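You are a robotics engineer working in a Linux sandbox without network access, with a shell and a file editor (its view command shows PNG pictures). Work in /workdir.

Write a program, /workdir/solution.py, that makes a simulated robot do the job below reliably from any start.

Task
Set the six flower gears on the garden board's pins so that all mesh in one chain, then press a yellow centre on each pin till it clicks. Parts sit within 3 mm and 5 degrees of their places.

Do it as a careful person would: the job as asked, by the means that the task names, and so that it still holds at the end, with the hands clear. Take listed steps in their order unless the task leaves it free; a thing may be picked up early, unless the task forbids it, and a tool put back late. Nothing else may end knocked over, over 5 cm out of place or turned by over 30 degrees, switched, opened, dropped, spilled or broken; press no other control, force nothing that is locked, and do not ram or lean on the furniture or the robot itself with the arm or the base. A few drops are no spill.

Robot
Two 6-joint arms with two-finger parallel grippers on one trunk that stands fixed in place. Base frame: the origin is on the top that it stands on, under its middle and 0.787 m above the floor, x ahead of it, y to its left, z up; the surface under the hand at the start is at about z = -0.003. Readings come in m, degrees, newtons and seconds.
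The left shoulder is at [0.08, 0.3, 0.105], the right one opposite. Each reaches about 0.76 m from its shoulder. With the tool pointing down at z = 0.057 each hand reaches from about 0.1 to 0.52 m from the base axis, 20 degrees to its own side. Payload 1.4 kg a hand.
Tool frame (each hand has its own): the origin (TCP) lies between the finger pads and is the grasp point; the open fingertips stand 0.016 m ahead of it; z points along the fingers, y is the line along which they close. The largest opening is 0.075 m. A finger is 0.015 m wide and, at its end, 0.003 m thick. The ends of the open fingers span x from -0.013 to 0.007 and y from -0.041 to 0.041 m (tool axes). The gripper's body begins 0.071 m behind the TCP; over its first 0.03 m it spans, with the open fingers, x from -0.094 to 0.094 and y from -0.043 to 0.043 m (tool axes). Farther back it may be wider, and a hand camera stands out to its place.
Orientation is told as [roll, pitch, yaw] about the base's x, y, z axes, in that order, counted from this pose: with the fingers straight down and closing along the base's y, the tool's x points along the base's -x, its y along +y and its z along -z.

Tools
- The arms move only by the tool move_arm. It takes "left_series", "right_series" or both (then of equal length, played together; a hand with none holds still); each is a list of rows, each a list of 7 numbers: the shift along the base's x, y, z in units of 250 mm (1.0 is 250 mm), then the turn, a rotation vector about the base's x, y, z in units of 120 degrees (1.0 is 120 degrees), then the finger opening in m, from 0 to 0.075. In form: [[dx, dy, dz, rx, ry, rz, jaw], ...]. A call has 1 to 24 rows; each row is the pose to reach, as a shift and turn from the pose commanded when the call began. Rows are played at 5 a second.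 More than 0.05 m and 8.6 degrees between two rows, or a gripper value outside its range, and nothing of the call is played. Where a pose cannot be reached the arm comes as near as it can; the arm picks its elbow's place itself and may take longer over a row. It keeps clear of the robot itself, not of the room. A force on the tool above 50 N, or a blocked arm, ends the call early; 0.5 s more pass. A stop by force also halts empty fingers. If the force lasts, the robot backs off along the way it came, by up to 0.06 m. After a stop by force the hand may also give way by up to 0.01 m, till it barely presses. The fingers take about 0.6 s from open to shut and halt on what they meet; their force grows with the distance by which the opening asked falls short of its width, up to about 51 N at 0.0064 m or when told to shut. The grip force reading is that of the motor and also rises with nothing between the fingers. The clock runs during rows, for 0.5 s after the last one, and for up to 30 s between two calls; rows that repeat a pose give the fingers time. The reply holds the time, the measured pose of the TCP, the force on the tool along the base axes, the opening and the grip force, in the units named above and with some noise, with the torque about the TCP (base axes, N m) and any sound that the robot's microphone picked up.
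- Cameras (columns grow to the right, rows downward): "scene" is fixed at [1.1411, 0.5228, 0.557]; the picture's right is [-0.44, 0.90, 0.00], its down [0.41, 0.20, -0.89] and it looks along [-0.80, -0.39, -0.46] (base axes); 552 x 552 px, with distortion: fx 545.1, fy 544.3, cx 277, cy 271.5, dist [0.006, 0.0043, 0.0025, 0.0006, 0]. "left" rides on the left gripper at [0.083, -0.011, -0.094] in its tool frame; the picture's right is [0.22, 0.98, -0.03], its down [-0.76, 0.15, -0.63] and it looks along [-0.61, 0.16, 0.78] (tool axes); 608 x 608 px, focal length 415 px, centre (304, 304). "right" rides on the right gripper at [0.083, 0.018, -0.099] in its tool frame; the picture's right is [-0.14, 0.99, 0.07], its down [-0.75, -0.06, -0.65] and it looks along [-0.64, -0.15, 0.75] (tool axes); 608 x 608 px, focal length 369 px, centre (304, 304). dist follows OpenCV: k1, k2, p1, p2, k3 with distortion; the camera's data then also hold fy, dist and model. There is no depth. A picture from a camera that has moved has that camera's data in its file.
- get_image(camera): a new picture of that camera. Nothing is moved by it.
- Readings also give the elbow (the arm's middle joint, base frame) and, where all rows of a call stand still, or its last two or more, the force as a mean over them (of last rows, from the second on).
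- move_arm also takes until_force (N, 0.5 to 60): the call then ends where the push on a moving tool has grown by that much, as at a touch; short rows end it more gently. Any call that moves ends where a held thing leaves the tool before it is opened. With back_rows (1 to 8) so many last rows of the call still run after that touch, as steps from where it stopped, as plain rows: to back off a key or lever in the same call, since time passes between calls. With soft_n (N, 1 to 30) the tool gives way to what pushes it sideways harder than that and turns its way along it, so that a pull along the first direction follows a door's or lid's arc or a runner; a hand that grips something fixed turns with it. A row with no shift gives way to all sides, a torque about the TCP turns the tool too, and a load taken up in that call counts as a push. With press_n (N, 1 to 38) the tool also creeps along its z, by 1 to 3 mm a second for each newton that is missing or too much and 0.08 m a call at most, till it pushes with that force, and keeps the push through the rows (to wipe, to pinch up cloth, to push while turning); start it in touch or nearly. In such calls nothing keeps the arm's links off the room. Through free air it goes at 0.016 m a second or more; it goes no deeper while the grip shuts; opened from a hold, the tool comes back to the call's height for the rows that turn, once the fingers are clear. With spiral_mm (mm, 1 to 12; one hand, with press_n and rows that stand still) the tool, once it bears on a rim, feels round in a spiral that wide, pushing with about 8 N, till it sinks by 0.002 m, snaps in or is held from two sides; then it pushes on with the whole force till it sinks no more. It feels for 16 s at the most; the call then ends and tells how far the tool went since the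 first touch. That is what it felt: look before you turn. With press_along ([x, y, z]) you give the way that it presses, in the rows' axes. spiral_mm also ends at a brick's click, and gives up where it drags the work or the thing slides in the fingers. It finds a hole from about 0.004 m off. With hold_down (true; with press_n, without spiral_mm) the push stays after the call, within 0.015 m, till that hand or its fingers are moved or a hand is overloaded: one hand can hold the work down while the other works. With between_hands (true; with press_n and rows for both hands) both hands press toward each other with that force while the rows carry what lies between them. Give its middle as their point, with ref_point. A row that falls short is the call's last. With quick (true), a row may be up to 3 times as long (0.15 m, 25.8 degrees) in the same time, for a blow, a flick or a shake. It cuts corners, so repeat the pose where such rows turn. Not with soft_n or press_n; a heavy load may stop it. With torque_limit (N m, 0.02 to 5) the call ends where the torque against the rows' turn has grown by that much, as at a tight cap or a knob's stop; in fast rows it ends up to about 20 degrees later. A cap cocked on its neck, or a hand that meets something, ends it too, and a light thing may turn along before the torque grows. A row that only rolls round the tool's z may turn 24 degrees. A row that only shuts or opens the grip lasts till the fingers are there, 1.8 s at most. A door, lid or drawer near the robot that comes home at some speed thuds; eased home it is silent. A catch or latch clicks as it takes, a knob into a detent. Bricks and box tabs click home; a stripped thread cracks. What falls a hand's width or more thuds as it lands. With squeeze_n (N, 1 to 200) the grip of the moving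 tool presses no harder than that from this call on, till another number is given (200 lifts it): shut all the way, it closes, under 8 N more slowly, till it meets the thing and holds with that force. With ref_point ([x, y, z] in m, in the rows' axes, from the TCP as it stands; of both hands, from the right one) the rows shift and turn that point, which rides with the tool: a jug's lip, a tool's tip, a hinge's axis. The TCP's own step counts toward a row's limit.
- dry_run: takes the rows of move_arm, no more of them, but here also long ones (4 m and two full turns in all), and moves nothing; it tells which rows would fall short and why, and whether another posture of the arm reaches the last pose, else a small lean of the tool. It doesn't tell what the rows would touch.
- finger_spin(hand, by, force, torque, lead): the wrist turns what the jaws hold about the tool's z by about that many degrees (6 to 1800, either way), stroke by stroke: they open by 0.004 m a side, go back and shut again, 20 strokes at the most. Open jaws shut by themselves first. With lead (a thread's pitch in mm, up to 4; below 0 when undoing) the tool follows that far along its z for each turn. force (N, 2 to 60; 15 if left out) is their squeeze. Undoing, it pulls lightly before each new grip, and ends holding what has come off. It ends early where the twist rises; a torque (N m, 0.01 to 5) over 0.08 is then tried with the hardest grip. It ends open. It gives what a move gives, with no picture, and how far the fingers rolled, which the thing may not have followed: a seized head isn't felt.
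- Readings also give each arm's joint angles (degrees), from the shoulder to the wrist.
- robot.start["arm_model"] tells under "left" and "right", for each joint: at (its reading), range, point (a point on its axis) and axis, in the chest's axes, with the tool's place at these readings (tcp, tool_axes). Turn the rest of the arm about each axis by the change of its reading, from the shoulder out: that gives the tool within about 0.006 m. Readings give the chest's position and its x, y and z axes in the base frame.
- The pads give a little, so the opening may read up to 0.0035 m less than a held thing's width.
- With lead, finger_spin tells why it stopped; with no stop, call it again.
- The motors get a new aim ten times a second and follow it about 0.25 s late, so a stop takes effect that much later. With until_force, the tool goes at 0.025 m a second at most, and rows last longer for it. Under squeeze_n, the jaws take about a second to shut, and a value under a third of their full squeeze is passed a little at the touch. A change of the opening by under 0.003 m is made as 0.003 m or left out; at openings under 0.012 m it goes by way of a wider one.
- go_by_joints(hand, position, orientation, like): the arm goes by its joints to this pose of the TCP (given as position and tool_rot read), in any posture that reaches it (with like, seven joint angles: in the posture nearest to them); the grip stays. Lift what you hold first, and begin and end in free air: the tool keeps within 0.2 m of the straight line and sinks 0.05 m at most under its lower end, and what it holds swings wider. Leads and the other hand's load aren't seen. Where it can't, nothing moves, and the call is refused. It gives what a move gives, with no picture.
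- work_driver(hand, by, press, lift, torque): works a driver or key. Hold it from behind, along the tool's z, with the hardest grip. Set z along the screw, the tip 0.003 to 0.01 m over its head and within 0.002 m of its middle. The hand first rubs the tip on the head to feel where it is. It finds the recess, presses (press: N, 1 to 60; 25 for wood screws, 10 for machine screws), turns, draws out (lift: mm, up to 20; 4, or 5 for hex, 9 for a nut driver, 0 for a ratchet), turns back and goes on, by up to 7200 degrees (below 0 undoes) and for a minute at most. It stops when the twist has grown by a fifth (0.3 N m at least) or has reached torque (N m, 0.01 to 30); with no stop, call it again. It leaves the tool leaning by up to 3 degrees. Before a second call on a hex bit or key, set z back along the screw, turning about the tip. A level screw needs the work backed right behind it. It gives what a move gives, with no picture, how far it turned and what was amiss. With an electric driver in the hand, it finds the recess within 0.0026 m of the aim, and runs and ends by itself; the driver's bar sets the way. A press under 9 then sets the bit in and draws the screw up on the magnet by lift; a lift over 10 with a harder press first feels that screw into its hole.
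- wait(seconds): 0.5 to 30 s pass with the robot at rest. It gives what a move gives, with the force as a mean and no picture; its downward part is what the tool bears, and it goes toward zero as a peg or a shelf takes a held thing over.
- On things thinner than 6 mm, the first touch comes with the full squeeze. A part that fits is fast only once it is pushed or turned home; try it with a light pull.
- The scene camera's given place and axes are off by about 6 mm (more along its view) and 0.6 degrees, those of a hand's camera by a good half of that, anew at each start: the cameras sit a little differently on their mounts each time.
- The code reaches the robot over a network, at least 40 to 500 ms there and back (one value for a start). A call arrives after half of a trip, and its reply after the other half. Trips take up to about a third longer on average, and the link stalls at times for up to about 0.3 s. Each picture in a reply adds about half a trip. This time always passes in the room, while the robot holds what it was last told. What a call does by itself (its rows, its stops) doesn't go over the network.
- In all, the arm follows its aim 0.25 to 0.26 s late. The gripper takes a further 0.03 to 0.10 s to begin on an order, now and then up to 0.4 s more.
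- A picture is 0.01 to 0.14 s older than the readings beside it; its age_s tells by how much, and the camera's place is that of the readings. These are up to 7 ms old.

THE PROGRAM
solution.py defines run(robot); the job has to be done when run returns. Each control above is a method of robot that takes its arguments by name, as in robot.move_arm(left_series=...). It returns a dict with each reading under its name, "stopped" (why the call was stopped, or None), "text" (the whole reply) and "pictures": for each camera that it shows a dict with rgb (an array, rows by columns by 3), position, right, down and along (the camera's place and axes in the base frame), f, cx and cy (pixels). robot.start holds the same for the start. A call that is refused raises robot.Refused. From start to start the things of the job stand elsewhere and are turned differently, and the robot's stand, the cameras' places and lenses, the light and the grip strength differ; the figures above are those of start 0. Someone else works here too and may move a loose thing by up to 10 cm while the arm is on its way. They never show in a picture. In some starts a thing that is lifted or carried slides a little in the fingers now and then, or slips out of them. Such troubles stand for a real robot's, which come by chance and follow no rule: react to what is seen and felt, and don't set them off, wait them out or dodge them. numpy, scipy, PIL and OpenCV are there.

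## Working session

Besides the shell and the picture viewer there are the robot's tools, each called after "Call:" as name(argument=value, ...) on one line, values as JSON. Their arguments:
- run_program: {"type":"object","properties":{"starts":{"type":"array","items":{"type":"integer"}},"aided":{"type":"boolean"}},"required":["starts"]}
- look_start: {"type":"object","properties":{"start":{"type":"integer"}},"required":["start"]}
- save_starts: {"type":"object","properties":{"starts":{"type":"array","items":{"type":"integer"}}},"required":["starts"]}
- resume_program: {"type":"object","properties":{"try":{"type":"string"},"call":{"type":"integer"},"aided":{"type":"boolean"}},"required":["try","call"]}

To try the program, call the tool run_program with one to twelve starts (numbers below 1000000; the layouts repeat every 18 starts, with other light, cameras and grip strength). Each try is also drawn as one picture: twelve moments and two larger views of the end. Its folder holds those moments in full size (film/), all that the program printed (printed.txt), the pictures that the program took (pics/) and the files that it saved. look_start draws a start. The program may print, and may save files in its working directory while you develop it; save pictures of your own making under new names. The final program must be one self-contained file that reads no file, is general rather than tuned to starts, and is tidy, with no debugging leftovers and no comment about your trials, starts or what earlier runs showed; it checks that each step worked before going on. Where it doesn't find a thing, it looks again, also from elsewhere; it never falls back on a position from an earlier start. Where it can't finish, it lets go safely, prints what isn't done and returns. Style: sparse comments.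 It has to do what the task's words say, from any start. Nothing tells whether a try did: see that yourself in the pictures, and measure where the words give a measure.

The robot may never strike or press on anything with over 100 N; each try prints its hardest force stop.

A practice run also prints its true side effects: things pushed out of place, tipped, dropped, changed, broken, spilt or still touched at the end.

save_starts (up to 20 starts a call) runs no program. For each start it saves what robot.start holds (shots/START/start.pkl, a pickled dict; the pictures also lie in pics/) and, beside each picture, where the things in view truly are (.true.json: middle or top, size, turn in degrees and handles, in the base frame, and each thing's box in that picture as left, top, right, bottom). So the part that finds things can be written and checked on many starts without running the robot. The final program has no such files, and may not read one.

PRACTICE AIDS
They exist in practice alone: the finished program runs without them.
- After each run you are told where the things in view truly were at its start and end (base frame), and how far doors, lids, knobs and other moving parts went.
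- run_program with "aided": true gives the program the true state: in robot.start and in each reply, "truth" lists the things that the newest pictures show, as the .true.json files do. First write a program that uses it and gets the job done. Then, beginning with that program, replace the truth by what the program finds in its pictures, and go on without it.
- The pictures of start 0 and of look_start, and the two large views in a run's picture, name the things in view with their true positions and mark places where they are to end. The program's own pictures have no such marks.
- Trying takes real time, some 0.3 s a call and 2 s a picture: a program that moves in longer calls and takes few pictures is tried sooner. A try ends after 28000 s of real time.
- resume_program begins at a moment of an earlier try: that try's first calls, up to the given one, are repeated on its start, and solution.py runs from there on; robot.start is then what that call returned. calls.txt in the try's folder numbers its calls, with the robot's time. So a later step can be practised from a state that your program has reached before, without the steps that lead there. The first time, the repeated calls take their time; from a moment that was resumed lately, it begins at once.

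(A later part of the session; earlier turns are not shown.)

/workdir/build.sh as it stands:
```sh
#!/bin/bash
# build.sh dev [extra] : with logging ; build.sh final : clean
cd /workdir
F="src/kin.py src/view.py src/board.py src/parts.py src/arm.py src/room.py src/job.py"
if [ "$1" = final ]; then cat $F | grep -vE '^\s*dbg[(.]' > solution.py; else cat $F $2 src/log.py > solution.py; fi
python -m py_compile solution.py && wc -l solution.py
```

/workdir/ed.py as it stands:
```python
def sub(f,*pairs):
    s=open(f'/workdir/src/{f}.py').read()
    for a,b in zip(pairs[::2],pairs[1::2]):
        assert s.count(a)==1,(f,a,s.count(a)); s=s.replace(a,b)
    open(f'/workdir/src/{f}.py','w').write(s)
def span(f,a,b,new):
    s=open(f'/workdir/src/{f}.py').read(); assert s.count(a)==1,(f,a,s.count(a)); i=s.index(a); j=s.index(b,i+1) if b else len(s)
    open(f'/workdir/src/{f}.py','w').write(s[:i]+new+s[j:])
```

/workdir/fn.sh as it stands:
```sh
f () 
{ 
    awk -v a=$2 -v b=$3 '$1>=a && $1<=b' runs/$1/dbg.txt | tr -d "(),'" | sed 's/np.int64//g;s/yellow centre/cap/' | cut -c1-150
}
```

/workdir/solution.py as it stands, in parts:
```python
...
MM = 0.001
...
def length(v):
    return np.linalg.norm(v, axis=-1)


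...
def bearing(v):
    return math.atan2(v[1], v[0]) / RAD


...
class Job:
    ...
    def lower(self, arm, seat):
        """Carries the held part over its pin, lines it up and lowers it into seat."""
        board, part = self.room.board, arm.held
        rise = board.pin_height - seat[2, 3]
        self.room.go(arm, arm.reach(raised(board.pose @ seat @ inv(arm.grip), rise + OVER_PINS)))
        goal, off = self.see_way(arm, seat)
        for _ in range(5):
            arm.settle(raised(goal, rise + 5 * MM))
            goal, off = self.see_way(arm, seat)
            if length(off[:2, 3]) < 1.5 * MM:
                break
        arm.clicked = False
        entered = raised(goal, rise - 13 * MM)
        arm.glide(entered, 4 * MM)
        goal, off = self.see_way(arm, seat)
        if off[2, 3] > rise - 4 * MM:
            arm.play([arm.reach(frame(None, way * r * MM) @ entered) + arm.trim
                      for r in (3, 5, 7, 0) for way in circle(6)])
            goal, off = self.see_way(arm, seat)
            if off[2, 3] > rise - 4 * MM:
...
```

```bash
cd /workdir && . ./fn.sh; grep -nE "press|plan|DOME|SWALL" runs/035_start140/dbg.txt | cut -c1-150 | tail -32; echo; f 035_start158 160 200
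```

```text
12:73 119 plan purple gear 0 ('left', 10, 0, 17) 21 2 
31:94 182 plan pink gear 0 ('left', 20, -15, 16) 37 2 
54:117 217 plan white gear 0 ('left', 10, 0, 13) 26 2 
78:141 252 plan orange gear 0 ('left', 30, 0, 15) 45 2 
106:164 290 plan blue gear 0 ('left', 15, 0, 18) 29 2 
130:188 327 plan red gear 0 ('left', 25, 0, 2) 57 2 
136:196 345 plan red gear 0 ('left', 25, 0, 7) 51 2 
157:218 381 plan yellow centre 0 ('left', 20, 0, 12) 32 2 
175:236 412 press 10 snap [-0.2, -0.6, 9.1] [-0.8, 0.8, -0.1] 18.7
176:239 416 plan yellow centre 0 ('left', 0, 0, 5) 18 2 
193:257 444 plan yellow centre 0 ('left', 5, -30, 12) 19 2 
208:273 468 press 10 snap [1.0, 0.5, 8.9] [0.0, 0.8, -0.2] 19.1
209:276 473 plan yellow centre 0 ('left', 10, 0, 6) 25 2 
228:294 503 press 10 snap [-1.2, 1.0, 8.0] [-0.7, 0.7, -0.2] 18.7
229:297 508 plan yellow centre 0 ('left', 15, 0, 4) 34 2 
247:315 538 press 10 None [0.2, 0.2, 8.3] [-0.4, 0.6, -1.5] 18.7
248:316 540 press 18 snap [-0.2, -0.6, 16.7] [-0.1, 0.7, -3.8] 18.7
249:319 546 plan yellow centre 0 ('left', 40, 0, 6) 64 2 
251:321 550 plan yellow centre 126 ('left', 45, -30, 0) 212 2 ('DETOUR', 0, [0.352, 0.19, 0.023])
253:323 557 plan yellow centre 126 ('left', 45, -30, 2) 213 2 ('DETOUR', 0, [0.352, 0.19, 0.023])
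262:344 598 plan yellow centre 0 ('left', 25, 0, 1) 56 2 
281:360 629 press 10 None [0.3, 0.0, 10.7] [-0.3, 0.9, -0.4] 18.7
282:361 631 press 18 snap [-0.8, -0.3, 15.6] [-1.8, 1.7, -3.6] 18.7

160 262 board 7 7 [0.12 0.05 0.08] [-0.3 -0.9 0.8] 0.1 [[0.3 0.1 -0.2] -0.4 [0.0 -0.0 0.6] -0.0]
160 262 SEATED 64 [0.3 -0.2 0.2] -0.1 0.1
160 262 plan blue gear 0 left 15 0 20 30 2 
162 267 see 65 0 0.79 [0.1 1.4 -1.0] 5.5 0.4 []
164 270 see 66 0 0.79 [-0.5 0.8 -0.2] 5.3 0.3 []
165 272 down [-0.2 -0.4 2.0]
167 274 width 19.5 20.941 [-0.3 -1.2 -1.2]
169 276 grip 67 0.82 [0.1 -0.1 -0.9] -0.11 0.5 19.5
171 281 grip 68 0.81 [-0.0 0.1 0.1] -0.04 0.2 19.5
171 281 board 10 10 [0.07 0.1 0.14] [0.0 0.6 0.9] 0.1 [[0.2 -0.1 0.2] -0.1 [-0.3 -0.2 0.2] 0.2]
171 281 OFF [-0.7 1.3 46.1] 0.1 0.4 [0.9 -0.3 0.8]
173 284 grip 69 0.84 [-0.1 0.0 0.1] -0.04 0.4 19.5
173 284 board 7 8 [0.07 0.08 0.11] [0.4 -1.7 1.3] 0.2 [[0.2 -0.2 0.2] 0.0 [-0.3 -0.2 0.2] 0.0]
173 284 OFF [-0.8 -1.5 31.5] -1.1 0.5 [3.1 -0.2 0.4]
175 286 grip 70 0.84 [-0.3 0.1 0.1] 0.02 2.6 18.6
175 286 board 9 9 [0.07 0.1 0.14] [-0.4 -0.0 0.3] 0.1 [[0.2 -0.1 0.2] -0.0 [-0.3 -0.2 0.1] -0.0]
175 286 OFF [1.0 0.9 42.5] -13.6 3.0 [-0.2 0.2 0.7]
177 289 grip 71 0.85 [-0.0 0.0 -0.0] 0.05 0.2 18.6
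177 289 board 6 6 [0.1 0.11 0.13] [0.2 -1.3 -0.1] 0.2 [[0.2 -0.1 0.2] 0.0 [-0.4 0.1 -0.2] -0.1]
177 289 OFF [2.0 -2.1 34.0] -0.5 1.7 [-3.8 1.1 2.4]
179 295 grip 72 0.83 [0.1 -0.0 -0.0] 0.04 0.1 18.6
179 295 board 6 6 [0.1 0.11 0.13] [-0.2 -0.1 -0.0] 0.2 [[0.2 -0.1 0.2] 0.0 [-0.4 0.0 -0.2] 0.0]
179 295 OFF [2.1 -2.1 34.0] 0.4 1.5 [1.1 0.2 6.9]
179 295 TROUBLE the blue gear missed its pin
183 299 grip 73 0.86 [-0.1 0.1 0.2] 0.1 0.3 18.6
183 299 board 10 10 [0.06 0.08 0.11] [-0.7 1.3 0.6] 0.2 [[0.2 -0.1 0.3] -0.1 [-0.3 -0.2 0.4] 0.1]
183 299 OFF [-3.0 1.5 45.6] 0.4 0.6 [-0.7 0.4 -0.6]
185 302 grip 74 0.82 [0.1 -0.1 -0.1] 0.05 0.3 18.6
185 302 board 7 7 [0.06 0.08 0.09] [0.5 -0.1 1.1] 0.2 [[0.2 -0.1 0.3] 0.0 [-0.3 -0.2 0.5] 0.0]
185 302 OFF [-0.6 -0.2 32.0] -0.1 1.0 [3.0 -0.4 -1.3]
187 304 grip 75 0.84 [-0.3 0.0 0.2] 0.07 0.4 18.6
187 304 board 6 6 [0.09 0.1 0.09] [0.7 -0.4 1.0] 0.1 [[0.2 -0.1 0.5] 0.0 [-0.3 -0.2 0.2] -0.0]
187 304 OFF [-0.4 -0.2 16.6] -0.1 0.2 [2.1 0.0 0.5]
189 306 grip 76 0.81 [-0.0 0.0 -0.1] 0.07 0.1 18.6
189 306 board 6 6 [0.07 0.07 0.08] [0.1 -0.2 0.3] 0.1 [[0.1 -0.0 0.5] 0.0 [-0.4 -0.3 0.4] 0.0]
189 306 OFF [-0.3 -0.2 0.4] -0.1 0.5 [1.4 -1.2 2.7]
193 311 board 8 8 [0.07 0.09 0.1] [-0.1 0.3 0.2] 0.1 [[0.2 -0.1 0.5] -0.0 [-0.4 -0.3 0.6] -0.0]
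193 311 SEATED 77 [-0.1 0.0 -0.0] -0.3 0.1
193 311 plan red gear 0 left 25 0 2 56 2 
195 316 see 78 0 0.74 [-0.8 1.9 4.5] 6.9 0.3 []
197 318 see 79 0 0.72 [0.3 -0.9 -0.6] 6.4 0.3 []
198 320 down [-2.1 0.3 5.1]
199 321 down [-0.7 -0.2 2.5]
```

```bash
cd /workdir && cat src/arm.py
```

```text
# ---------------------------------------------------------------- the arms

OPEN = 0.075
LIMITS = np.array([[-125, 100], [-60, 112], [20, 168], [-85, 85], [30, 150], [-112, 112]])
READY = np.array([0, 25, 75, 80, 90, 0.0])
STIFFNESS = np.array([80, 80, 80, 10, 10, 10]) * RAD
FOOT_SLACK = 11 * MM


def within_limits(q, margin):
    return q is not None and ((q > LIMITS[:, 0] + margin) & (q < LIMITS[:, 1] - margin)).all()


def string_of_balls(a, b, radius, count):
    return np.c_[np.linspace(a, b, count), np.full(count, radius)]


def gripper_balls(width, eye):
    corners = [box((back, (back + front) / 2, front), (0, thick), (z,)) * MM + [0, width / 2, 0]
               for z, back, front, thick in FINGER_SECTIONS]
    finger = np.vstack([np.linspace(a, b, n) for a, b, n in zip(corners, corners[1:], (5, 3, 2))]).reshape(-1, 3)
    fingers = np.vstack([finger, finger * [1, -1, 1]])
    body = box((-0.08, -0.04, 0), (-0.04, 0, 0.04), (-0.078,))
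    return np.vstack([np.c_[fingers, np.zeros(len(fingers))], np.c_[body, np.full(len(body), 0.025)],
                      string_of_balls([-0.044, 0, -0.11], [-0.044, 0, -0.19], 0.036, 3),
                      np.r_[eye[:3, 3] - 0.008 * eye[:3, 2], 0.018]])


class Arm:
    """Postures are joint readings; poses are where the tool truly is, by the calibration."""

    def __init__(self, robot, side):
        self.robot, self.side = robot, side
        self.chain = Chain(robot.start["arm_model"][side], np.array(robot.start["chest position"]))
        self.error, self.trim = np.zeros(len(Chain.ERROR_SPREAD)), np.zeros(6)
        self.jaw, self.held, self.grip = OPEN, None, None
        self.sweeps, self.clicked = 0, False
        self.note(robot.start)
        self.aim = self.first = self.q
        view = View(robot.start["pictures"][side])
        self.mount = find_mount(view, inv(self.chain.forward(self.q)[0]) @ view.pose, self.width)

    def listen(self, reply):
        self.clicked |= any(word in str(reply.get("heard")) for word in ("snap", "click"))
        return reply

    def note(self, reply):
        roll, pitch, yaw = reply[self.side + "_tool_rot"]
        axes = spin(yaw) @ rot([0, pitch * RAD, 0]) @ rot([roll * RAD, 0, 0]) @ FINGERS_DOWN
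        coarse = np.array(reply[self.side + "_joint angles"])[Chain.JOINTS]
        fine = self.chain.solve(frame(axes, reply[self.side + "_position"]), coarse)
        self.q = coarse if fine is None else fine
        self.width, self.push = reply[self.side + "_width"], reply[self.side + "_contact_force"][2]
        dbg.reply(self, reply)

    def pose(self, q=None):
        return self.chain.true_pose(self.q if q is None else q, self.error)

    def posture(self, goal, near=None, margin=0.0):
        """The joint readings that give the pose goal, or None."""
        if near is None:
            near = READY + np.eye(6)[0] * bearing(goal[:3, 3] - self.chain.foot) * self.chain.axis[0, 2]
        q = self.chain.readings_for(goal, self.error, near)
        if within_limits(q, margin) and self.room_at_foot(q) > 3 * MM * margin:
            return q if within_limits(self.chain.solve(goal, q), margin) else None
        return None

    def room_at_foot(self, q):
        ends = apply(self.chain.forward(q)[0], [self.mount[:3, 3], np.zeros(3)])
        return clearance(np.c_[ends, [0.1, 0.1]], [solid(self.chain.foot, 0.115, 0)])

    def reach(self, goal):
        """The posture for goal; at the edge of the arm's reach the tool leans a little."""
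        axis = np.cross(unit(flat3(goal[:3, 3]) - self.chain.foot), UP)
        for lean in (0, 1.5, 3, 5, 8, -3):
            q = self.posture(frame(rot(axis * lean * RAD) @ goal[:3, :3], goal[:3, 3]), margin=-2.5)
            if q is not None:
                return q
        raise Trouble(f"the {self.side} hand can't reach {goal[:3, 3].round(3)}")

    def balls(self, q, gripper):
        """Centres and radii of balls that fill the arm; gripper has those in the tool's frame."""
        T, p, _ = self.chain.forward(q + self.chain.offsets(q, self.error))
        stand = self.chain.stand(self.error)
        T, p = stand @ T, apply(stand, p)
        links = [string_of_balls(p[1], p[2], 0.04, 6)[1:], string_of_balls(p[2], p[3], 0.042, 6), np.r_[p[4], 0.055]]
        return np.vstack([np.c_[apply(T, gripper[:, :3]), gripper[:, 3]]] + links)

    def gripper(self):
        balls = gripper_balls(max(self.width, self.jaw), self.mount)
        if self.held is None:
            return balls
        skin = apply(self.grip, cylinder(self.held.radius, 0, self.held.height / 2))
        return np.vstack([balls, np.c_[skin, np.zeros(len(skin))], np.r_[self.grip[:3, 3], 0]])

    def look(self):
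        view = View(self.listen(self.robot.get_image(camera=self.side))["pictures"][self.side], self)
        view.update()
        view.hide([apply(inv(self.mount), hull) for hull in gripper_hulls(self.width)])
        return view

    def grips(self, part):
        least = part.tall if part.lying else part.grip_width
        return least - 3 * MM < self.width + 1.2 * MM < part.grip_width + 3 * MM

    def held_hulls(self):
        return [apply(inv(self.mount) @ self.grip, hull) for hull in self.held.hulls()] if self.held else []

    def play(self, postures):
        """Commands one posture a row."""
        postures = self.steps([self.aim, postures[0]], 0.04) + postures[1:]
        for first in range(0, len(postures), 24):
            part = postures[first:first + 24]
            origin = self.chain.forward(self.aim)[0]
            poses = [self.chain.forward(q)[0] for q in part]
            rows = [np.r_[(T - origin)[:3, 3] / 0.25,
                          rotvec(T[:3, :3] @ origin[:3, :3].T) / RAD / 120, self.jaw].tolist()
                    for T in poses]
            try:
                reply = self.listen(self.robot.move_arm(**{self.side + "_series": rows}))
            except self.robot.Refused as refusal:
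                raise Trouble(f"a move was refused: {refusal}")
            self.note(reply)
            self.aim = self.q if reply["stopped"] else self.last_aim([self.aim] + part, reply["text"])
            if reply["stopped"] or "out of reach" in reply["text"]:
                raise Trouble(f"the {self.side} hand was stopped: {reply['stopped'] or 'out of reach'}")

    def last_aim(self, postures, text):
        """The posture that stands commanded after a call; a row that fell short has ended it."""
        short = re.search(r"row (\d+):.*?short by ([\d.]+) m", text)
        if not short:
            return postures[-1]
        a, b = postures[int(short[1]) - 1:][:2]
        return b + (a - b) * min(float(short[2]) / (length((self.pose(a) - self.pose(b))[:3, 3]) + 1e-6), 1)

    def steps(self, stations, step):
        """Postures along straight lines in joint space, no more than step apart at the tool."""
        postures = []
        for a, b in zip(stations, stations[1:]):
            speeds = np.array([(b - a) * RAD @ self.chain.motions(q)[1] for q in np.linspace(a, b, 4)])
            count = max(length(speeds[:, :3]).max() / step, length(speeds[:, 3:]).max() / (7 * RAD), 1)
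            postures += list(np.linspace(a, b, math.ceil(count) + 1)[1:])
        return postures

    def lifted(self, q, height, reach):
        """A posture over q at that height and within that reach, with as little extra lean as it takes."""
        T = self.pose(q)
        out = flat3(T[:3, 3]) - self.chain.foot
        for extra in range(0, 50, 6):
            axes = rot(np.cross(unit(out), UP) * extra * RAD) @ T[:3, :3]
            for radius in min(length(out), reach) - np.array([0, 0.03, 0.06]):
                found = self.posture(frame(axes, self.chain.foot + unit(out) * radius + UP * max(height, T[2, 3])), q)
                if found is not None:
                    return found
        return q

    def route(self, goal, solids):
        """The lowest way to the posture goal that keeps clear of solids, or None."""
        gripper, best = self.gripper(), None
        ends = [self.balls(q, gripper) for q in (self.q, goal)]
        gaps = [clearance(end, solids) for end in ends]
        straight = [(0, 1)] if min(end[0, 2] for end in ends) > 0.06 else []
        for height, reach in straight + list(product((0.11, 0.14, 0.18, 0.24, 0.3), (1, 0.4, 0.3))):
            over = [self.lifted(q, height, reach) for q in (self.q, goal)] if height else []
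            postures = self.steps([self.aim] + over + [goal], 0.025 if self.held else 0.035)
            spare = 1.0
            for q in postures:
                balls = self.balls(q, gripper)
                needed = min([0.02] + [gap + 0.2 * length(balls[0] - end[0]) - 0.004 for gap, end in zip(gaps, ends)])
                spare = min(spare, clearance(balls, solids) - needed, 3 * (self.room_at_foot(q) + 0.008))
            if best is None or spare > best[0]:
                best = spare, postures
            if spare >= 0:
                break
        return best[1] if best[0] > -0.018 else None

    def travel(self, goal, solids):
        postures = self.route(goal, solids)
        if postures is None:
            raise Trouble(f"no free way for the {self.side} arm")
        self.trim = np.zeros(6)
        self.play(postures + [goal])

    def glide(self, goal, step=6 * MM):
        """Goes straight to the pose goal."""
        start = self.pose()
        shift, turn = (goal - start)[:3, 3], rotvec(goal[:3, :3] @ start[:3, :3].T)
        count = math.ceil(max(length(shift) / step, length(turn) / (3 * RAD), 1))
        trim = self.trim * (shift[2] < 0)
        self.play([self.reach(frame(rot(turn * t) @ start[:3, :3], start[:3, 3] + shift * t)) + trim
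                   for t in np.arange(1, count + 1) / count])

    def settle(self, goal):
        """Comes down onto goal with a fading wobble, so that the joints' friction leaves the same small error."""
        q, over = self.reach(goal), self.reach(raised(goal, 8 * MM))
        course = [(1, 0.7), (1, -0.6), (0.85, 0.45), (0.7, -0.3), (0.55, 0.2), (0.4, -0.1), (0.2, 0), (0, 0)]
        postures = [q + (over - q) * up + wobble * np.array([1, 0, 1, 1.5, 1.5, 1.5]) + self.trim
                    for up, wobble in course]
        self.play(self.steps([self.aim, postures[0]], 0.015) + postures[1:])
        self.trim = np.clip(self.trim + 0.6 * (q - self.q), -1.5, 1.5)

    def pressing(self, place, force):
        """The aim that pushes straight down at place: each soft joint leads by its torque over its stiffness."""
        q = self.reach(place)
        true = self.chain.solve(place, q)
        return q + np.clip(-force * self.chain.motions(true)[1][:, 2] / STIFFNESS,
                           LIMITS[:, 0] - 2.5 - np.minimum(q, true), LIMITS[:, 1] + 2.5 - np.maximum(q, true))

    def press(self, place, force):
        way = self.steps([self.aim, self.pressing(place, force)], 8 * MM)
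        way = [q for q in way if self.room_at_foot(q) > -FOOT_SLACK] or [self.aim]
        self.play(way + way[-1:] * 2)

    def set_jaw(self, jaw):
        self.jaw = float(np.clip(jaw, 0, OPEN))
        self.play([self.aim] * 2)


def solid(place, top, radius, half=(0, 0), yaw=0.0):
    """An upright rounded box that reaches down without end."""
    return [place[0], place[1], top, radius, half[0], half[1], math.cos(yaw * RAD), math.sin(yaw * RAD)]


def clearance(balls, solids):
    x, y, top, radius, half_x, half_y, cos, sin = np.asarray(solids).T
    dx, dy = balls[:, :1] - x, balls[:, 1:2] - y
    u, v = np.abs(dx * cos + dy * sin) - half_x, np.abs(dy * cos - dx * sin) - half_y
    beside = np.hypot(np.maximum(u, 0), np.maximum(v, 0)) + np.minimum(np.maximum(u, v), 0) - radius
    above = balls[:, 2:3] - top
    gaps = np.hypot(np.maximum(beside, 0), np.maximum(above, 0)) + np.minimum(np.maximum(beside, above), 0)
    return (gaps - balls[:, 3:]).min()
```

```bash
cd /workdir && . ./fn.sh; f 035_start140 239 257; cat t42.py | head -30; python t42.py 035_start158 170 180 | cut -c1-260
```

```text
239 416 plan cap 0 left 0 0 5 18 2 
241 420 see 94 0 0.9 [-0.3 -0.3 1.4] 1.4 0.5 []
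243 423 see 95 0 0.72 [1.0 0.6 -0.9] 0.4 0.5 []
244 426 down [0.7 -1.1 4.4]
246 428 width 19.1 20.06 [-0.6 0.7 -1.0]
248 430 grip 96 0.58 [-0.2 0.2 -0.2] 0.17 0.0 19.1
248 430 grip 96 0.59 [-0.3 0.2 -0.1] 0.17 0.0 19.1
250 433 grip 97 0.76 [-0.0 -0.1 -0.0] 0.06 0.0 19.1
250 433 board 5 5 [0.06 0.06 0.11] [-0.0 -1.4 0.9] 0.1 [[0.1 -0.4 0.4] 0.0]
250 433 OFF [-0.2 -1.5 22.2] -0.6 0.7 [3.0 -0.4 0.8]
252 436 grip 98 0.79 [-0.1 -0.0 -0.0] 0.04 0.0 19.1
252 436 board 6 6 [0.05 0.05 0.1] [-0.7 0.9 1.0] 0.0 [[0.0 -0.3 0.6] 0.1]
252 436 OFF [1.1 0.7 14.5] -0.1 0.5 [2.4 -0.1 0.3]
254 438 grip 99 0.51 [0.2 -0.1 0.1] -0.1 0.0 19.1
254 438 grip 99 0.48 [0.2 -0.2 0.1] -0.13 0.0 19.1
254 438 board 5 5 [0.05 0.06 0.1] [0.2 -0.0 0.4] 0.1 [[-0.1 -0.2 0.6] -0.0]
254 438 OFF [0.2 -0.5 0.5] 0.2 0.4 [2.1 -0.4 2.7]
257 444 plan cap 0 left 5 -30 12 19 2 
from lib import *
r=sys.argv[1]; D,arms,view=replay(r,True); a,b=int(sys.argv[2]),int(sys.argv[3])
ev=[(l['call'],'V',i,l) for i,l in enumerate(D['log'])]+[(m['call'],'M',i,m) for i,m in enumerate(D['moves'])]
A={x.side:x for x in arms}
for s in A: A[s].error=[l for l in D['log'] if l['side']==s][-1]['error']
for c,k,i,l in sorted(ev,key=lambda e:e[0]):
    if a<=c<=b:
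        T=A[l['side']].pose(l['q'])
        if k=='M': print(c,'M',l['tag'].split('/')[-2:],(T[:3,3]/MM).round(1),'z',T[:3,2].round(3),'aim',(A[l['side']].pose(l['aim'])[:3,3]/MM).round(0),l['load'][:3],l['reply'].get('heard') or '',l['reply'][l['side']+'_width'])
        else:
            t=[t for t in l['truth'] or [] if t['name']=='flower centre']; t=min(t,key=lambda t:length(np.array(t['centre'])-T[:3,3])) if t else {}
            print(c,'V',i,t.get('centre'),t.get('tilt'),t.get('foot_top_z'),'grip',None if l['grip'] is None else (l['grip'][:3,3]/MM).round(1))
170 M ['travel', 'travel'] [522.1 182.7  96.8] z [ 0.22  0.1  -0.97] aim [522. 182.  96.] [ 0.9 -0.3  0.8]  0.0195
171 V 68 [0.371, 0.031, 0.007] 0 [-0.001, 0.016] grip [ 1.7 -0.1 26.4]
172 M ['lower', 'settle'] [521.3 181.5  82.8] z [ 0.22  0.11 -0.97] aim [522. 181.  88.] [ 3.1 -0.2  0.4]  0.0195
173 V 69 [0.371, 0.031, 0.007] 0 [-0.001, 0.016] grip [ 1.7 -0.  26.5]
174 M ['lower', 'settle'] [523.3 183.1  92.7] z [ 0.23  0.11 -0.97] aim [523. 183.  91.] [-0.2  0.2  0.7]  0.0186
175 V 70 [0.371, 0.031, 0.007] 0 [-0.001, 0.016] grip [ 1.5 -0.  26.6]
176 M ['lower', 'glide'] [524.5 180.9  83.7] z [ 0.18  0.12 -0.97] aim [524. 182.  70.] [-3.8  1.1  2.4]  0.0186
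177 V 71 [0.371, 0.031, 0.007] 0 [-0.001, 0.016] grip [ 1.3  0.  26.7]
178 M ['mount', 'lower'] [524.9 180.7  84. ] z [ 0.18  0.12 -0.98] aim [524. 182.  70.] [1.1 0.2 6.9]  0.0186
179 V 72 [0.371, 0.031, 0.007] 0 [-0.001, 0.016] grip [ 1.2  0.1 26.6]
180 M ['recover', 'set_jaw'] [524.9 180.7  83.9] z [ 0.18  0.12 -0.98] aim [524. 182.  70.] [ 1.8 -0.9  6.6]  0.0186
```

```bash
cd /workdir && python - <<'E'
from ed import *
sub('job',"""            if length(off[:2, 3]) < 1.5 * MM:
                break
        arm.clicked""","""            if length(off[:2, 3]) < 1.5 * MM and abs(bearing(off[:, 0])) < 5:
                break
        arm.clicked""")
E
./build.sh final && cp solution.py final_v2.py && cp -r src src_old9 && awk 'length>120' solution.py | head; grep -nE "dbg|traceback|pickle|truth|open\(" solution.py; python -m pyflakes solution.py 2>&1 | head
```

```text
2093 solution.py
python3.13: No module named pyflakes
```

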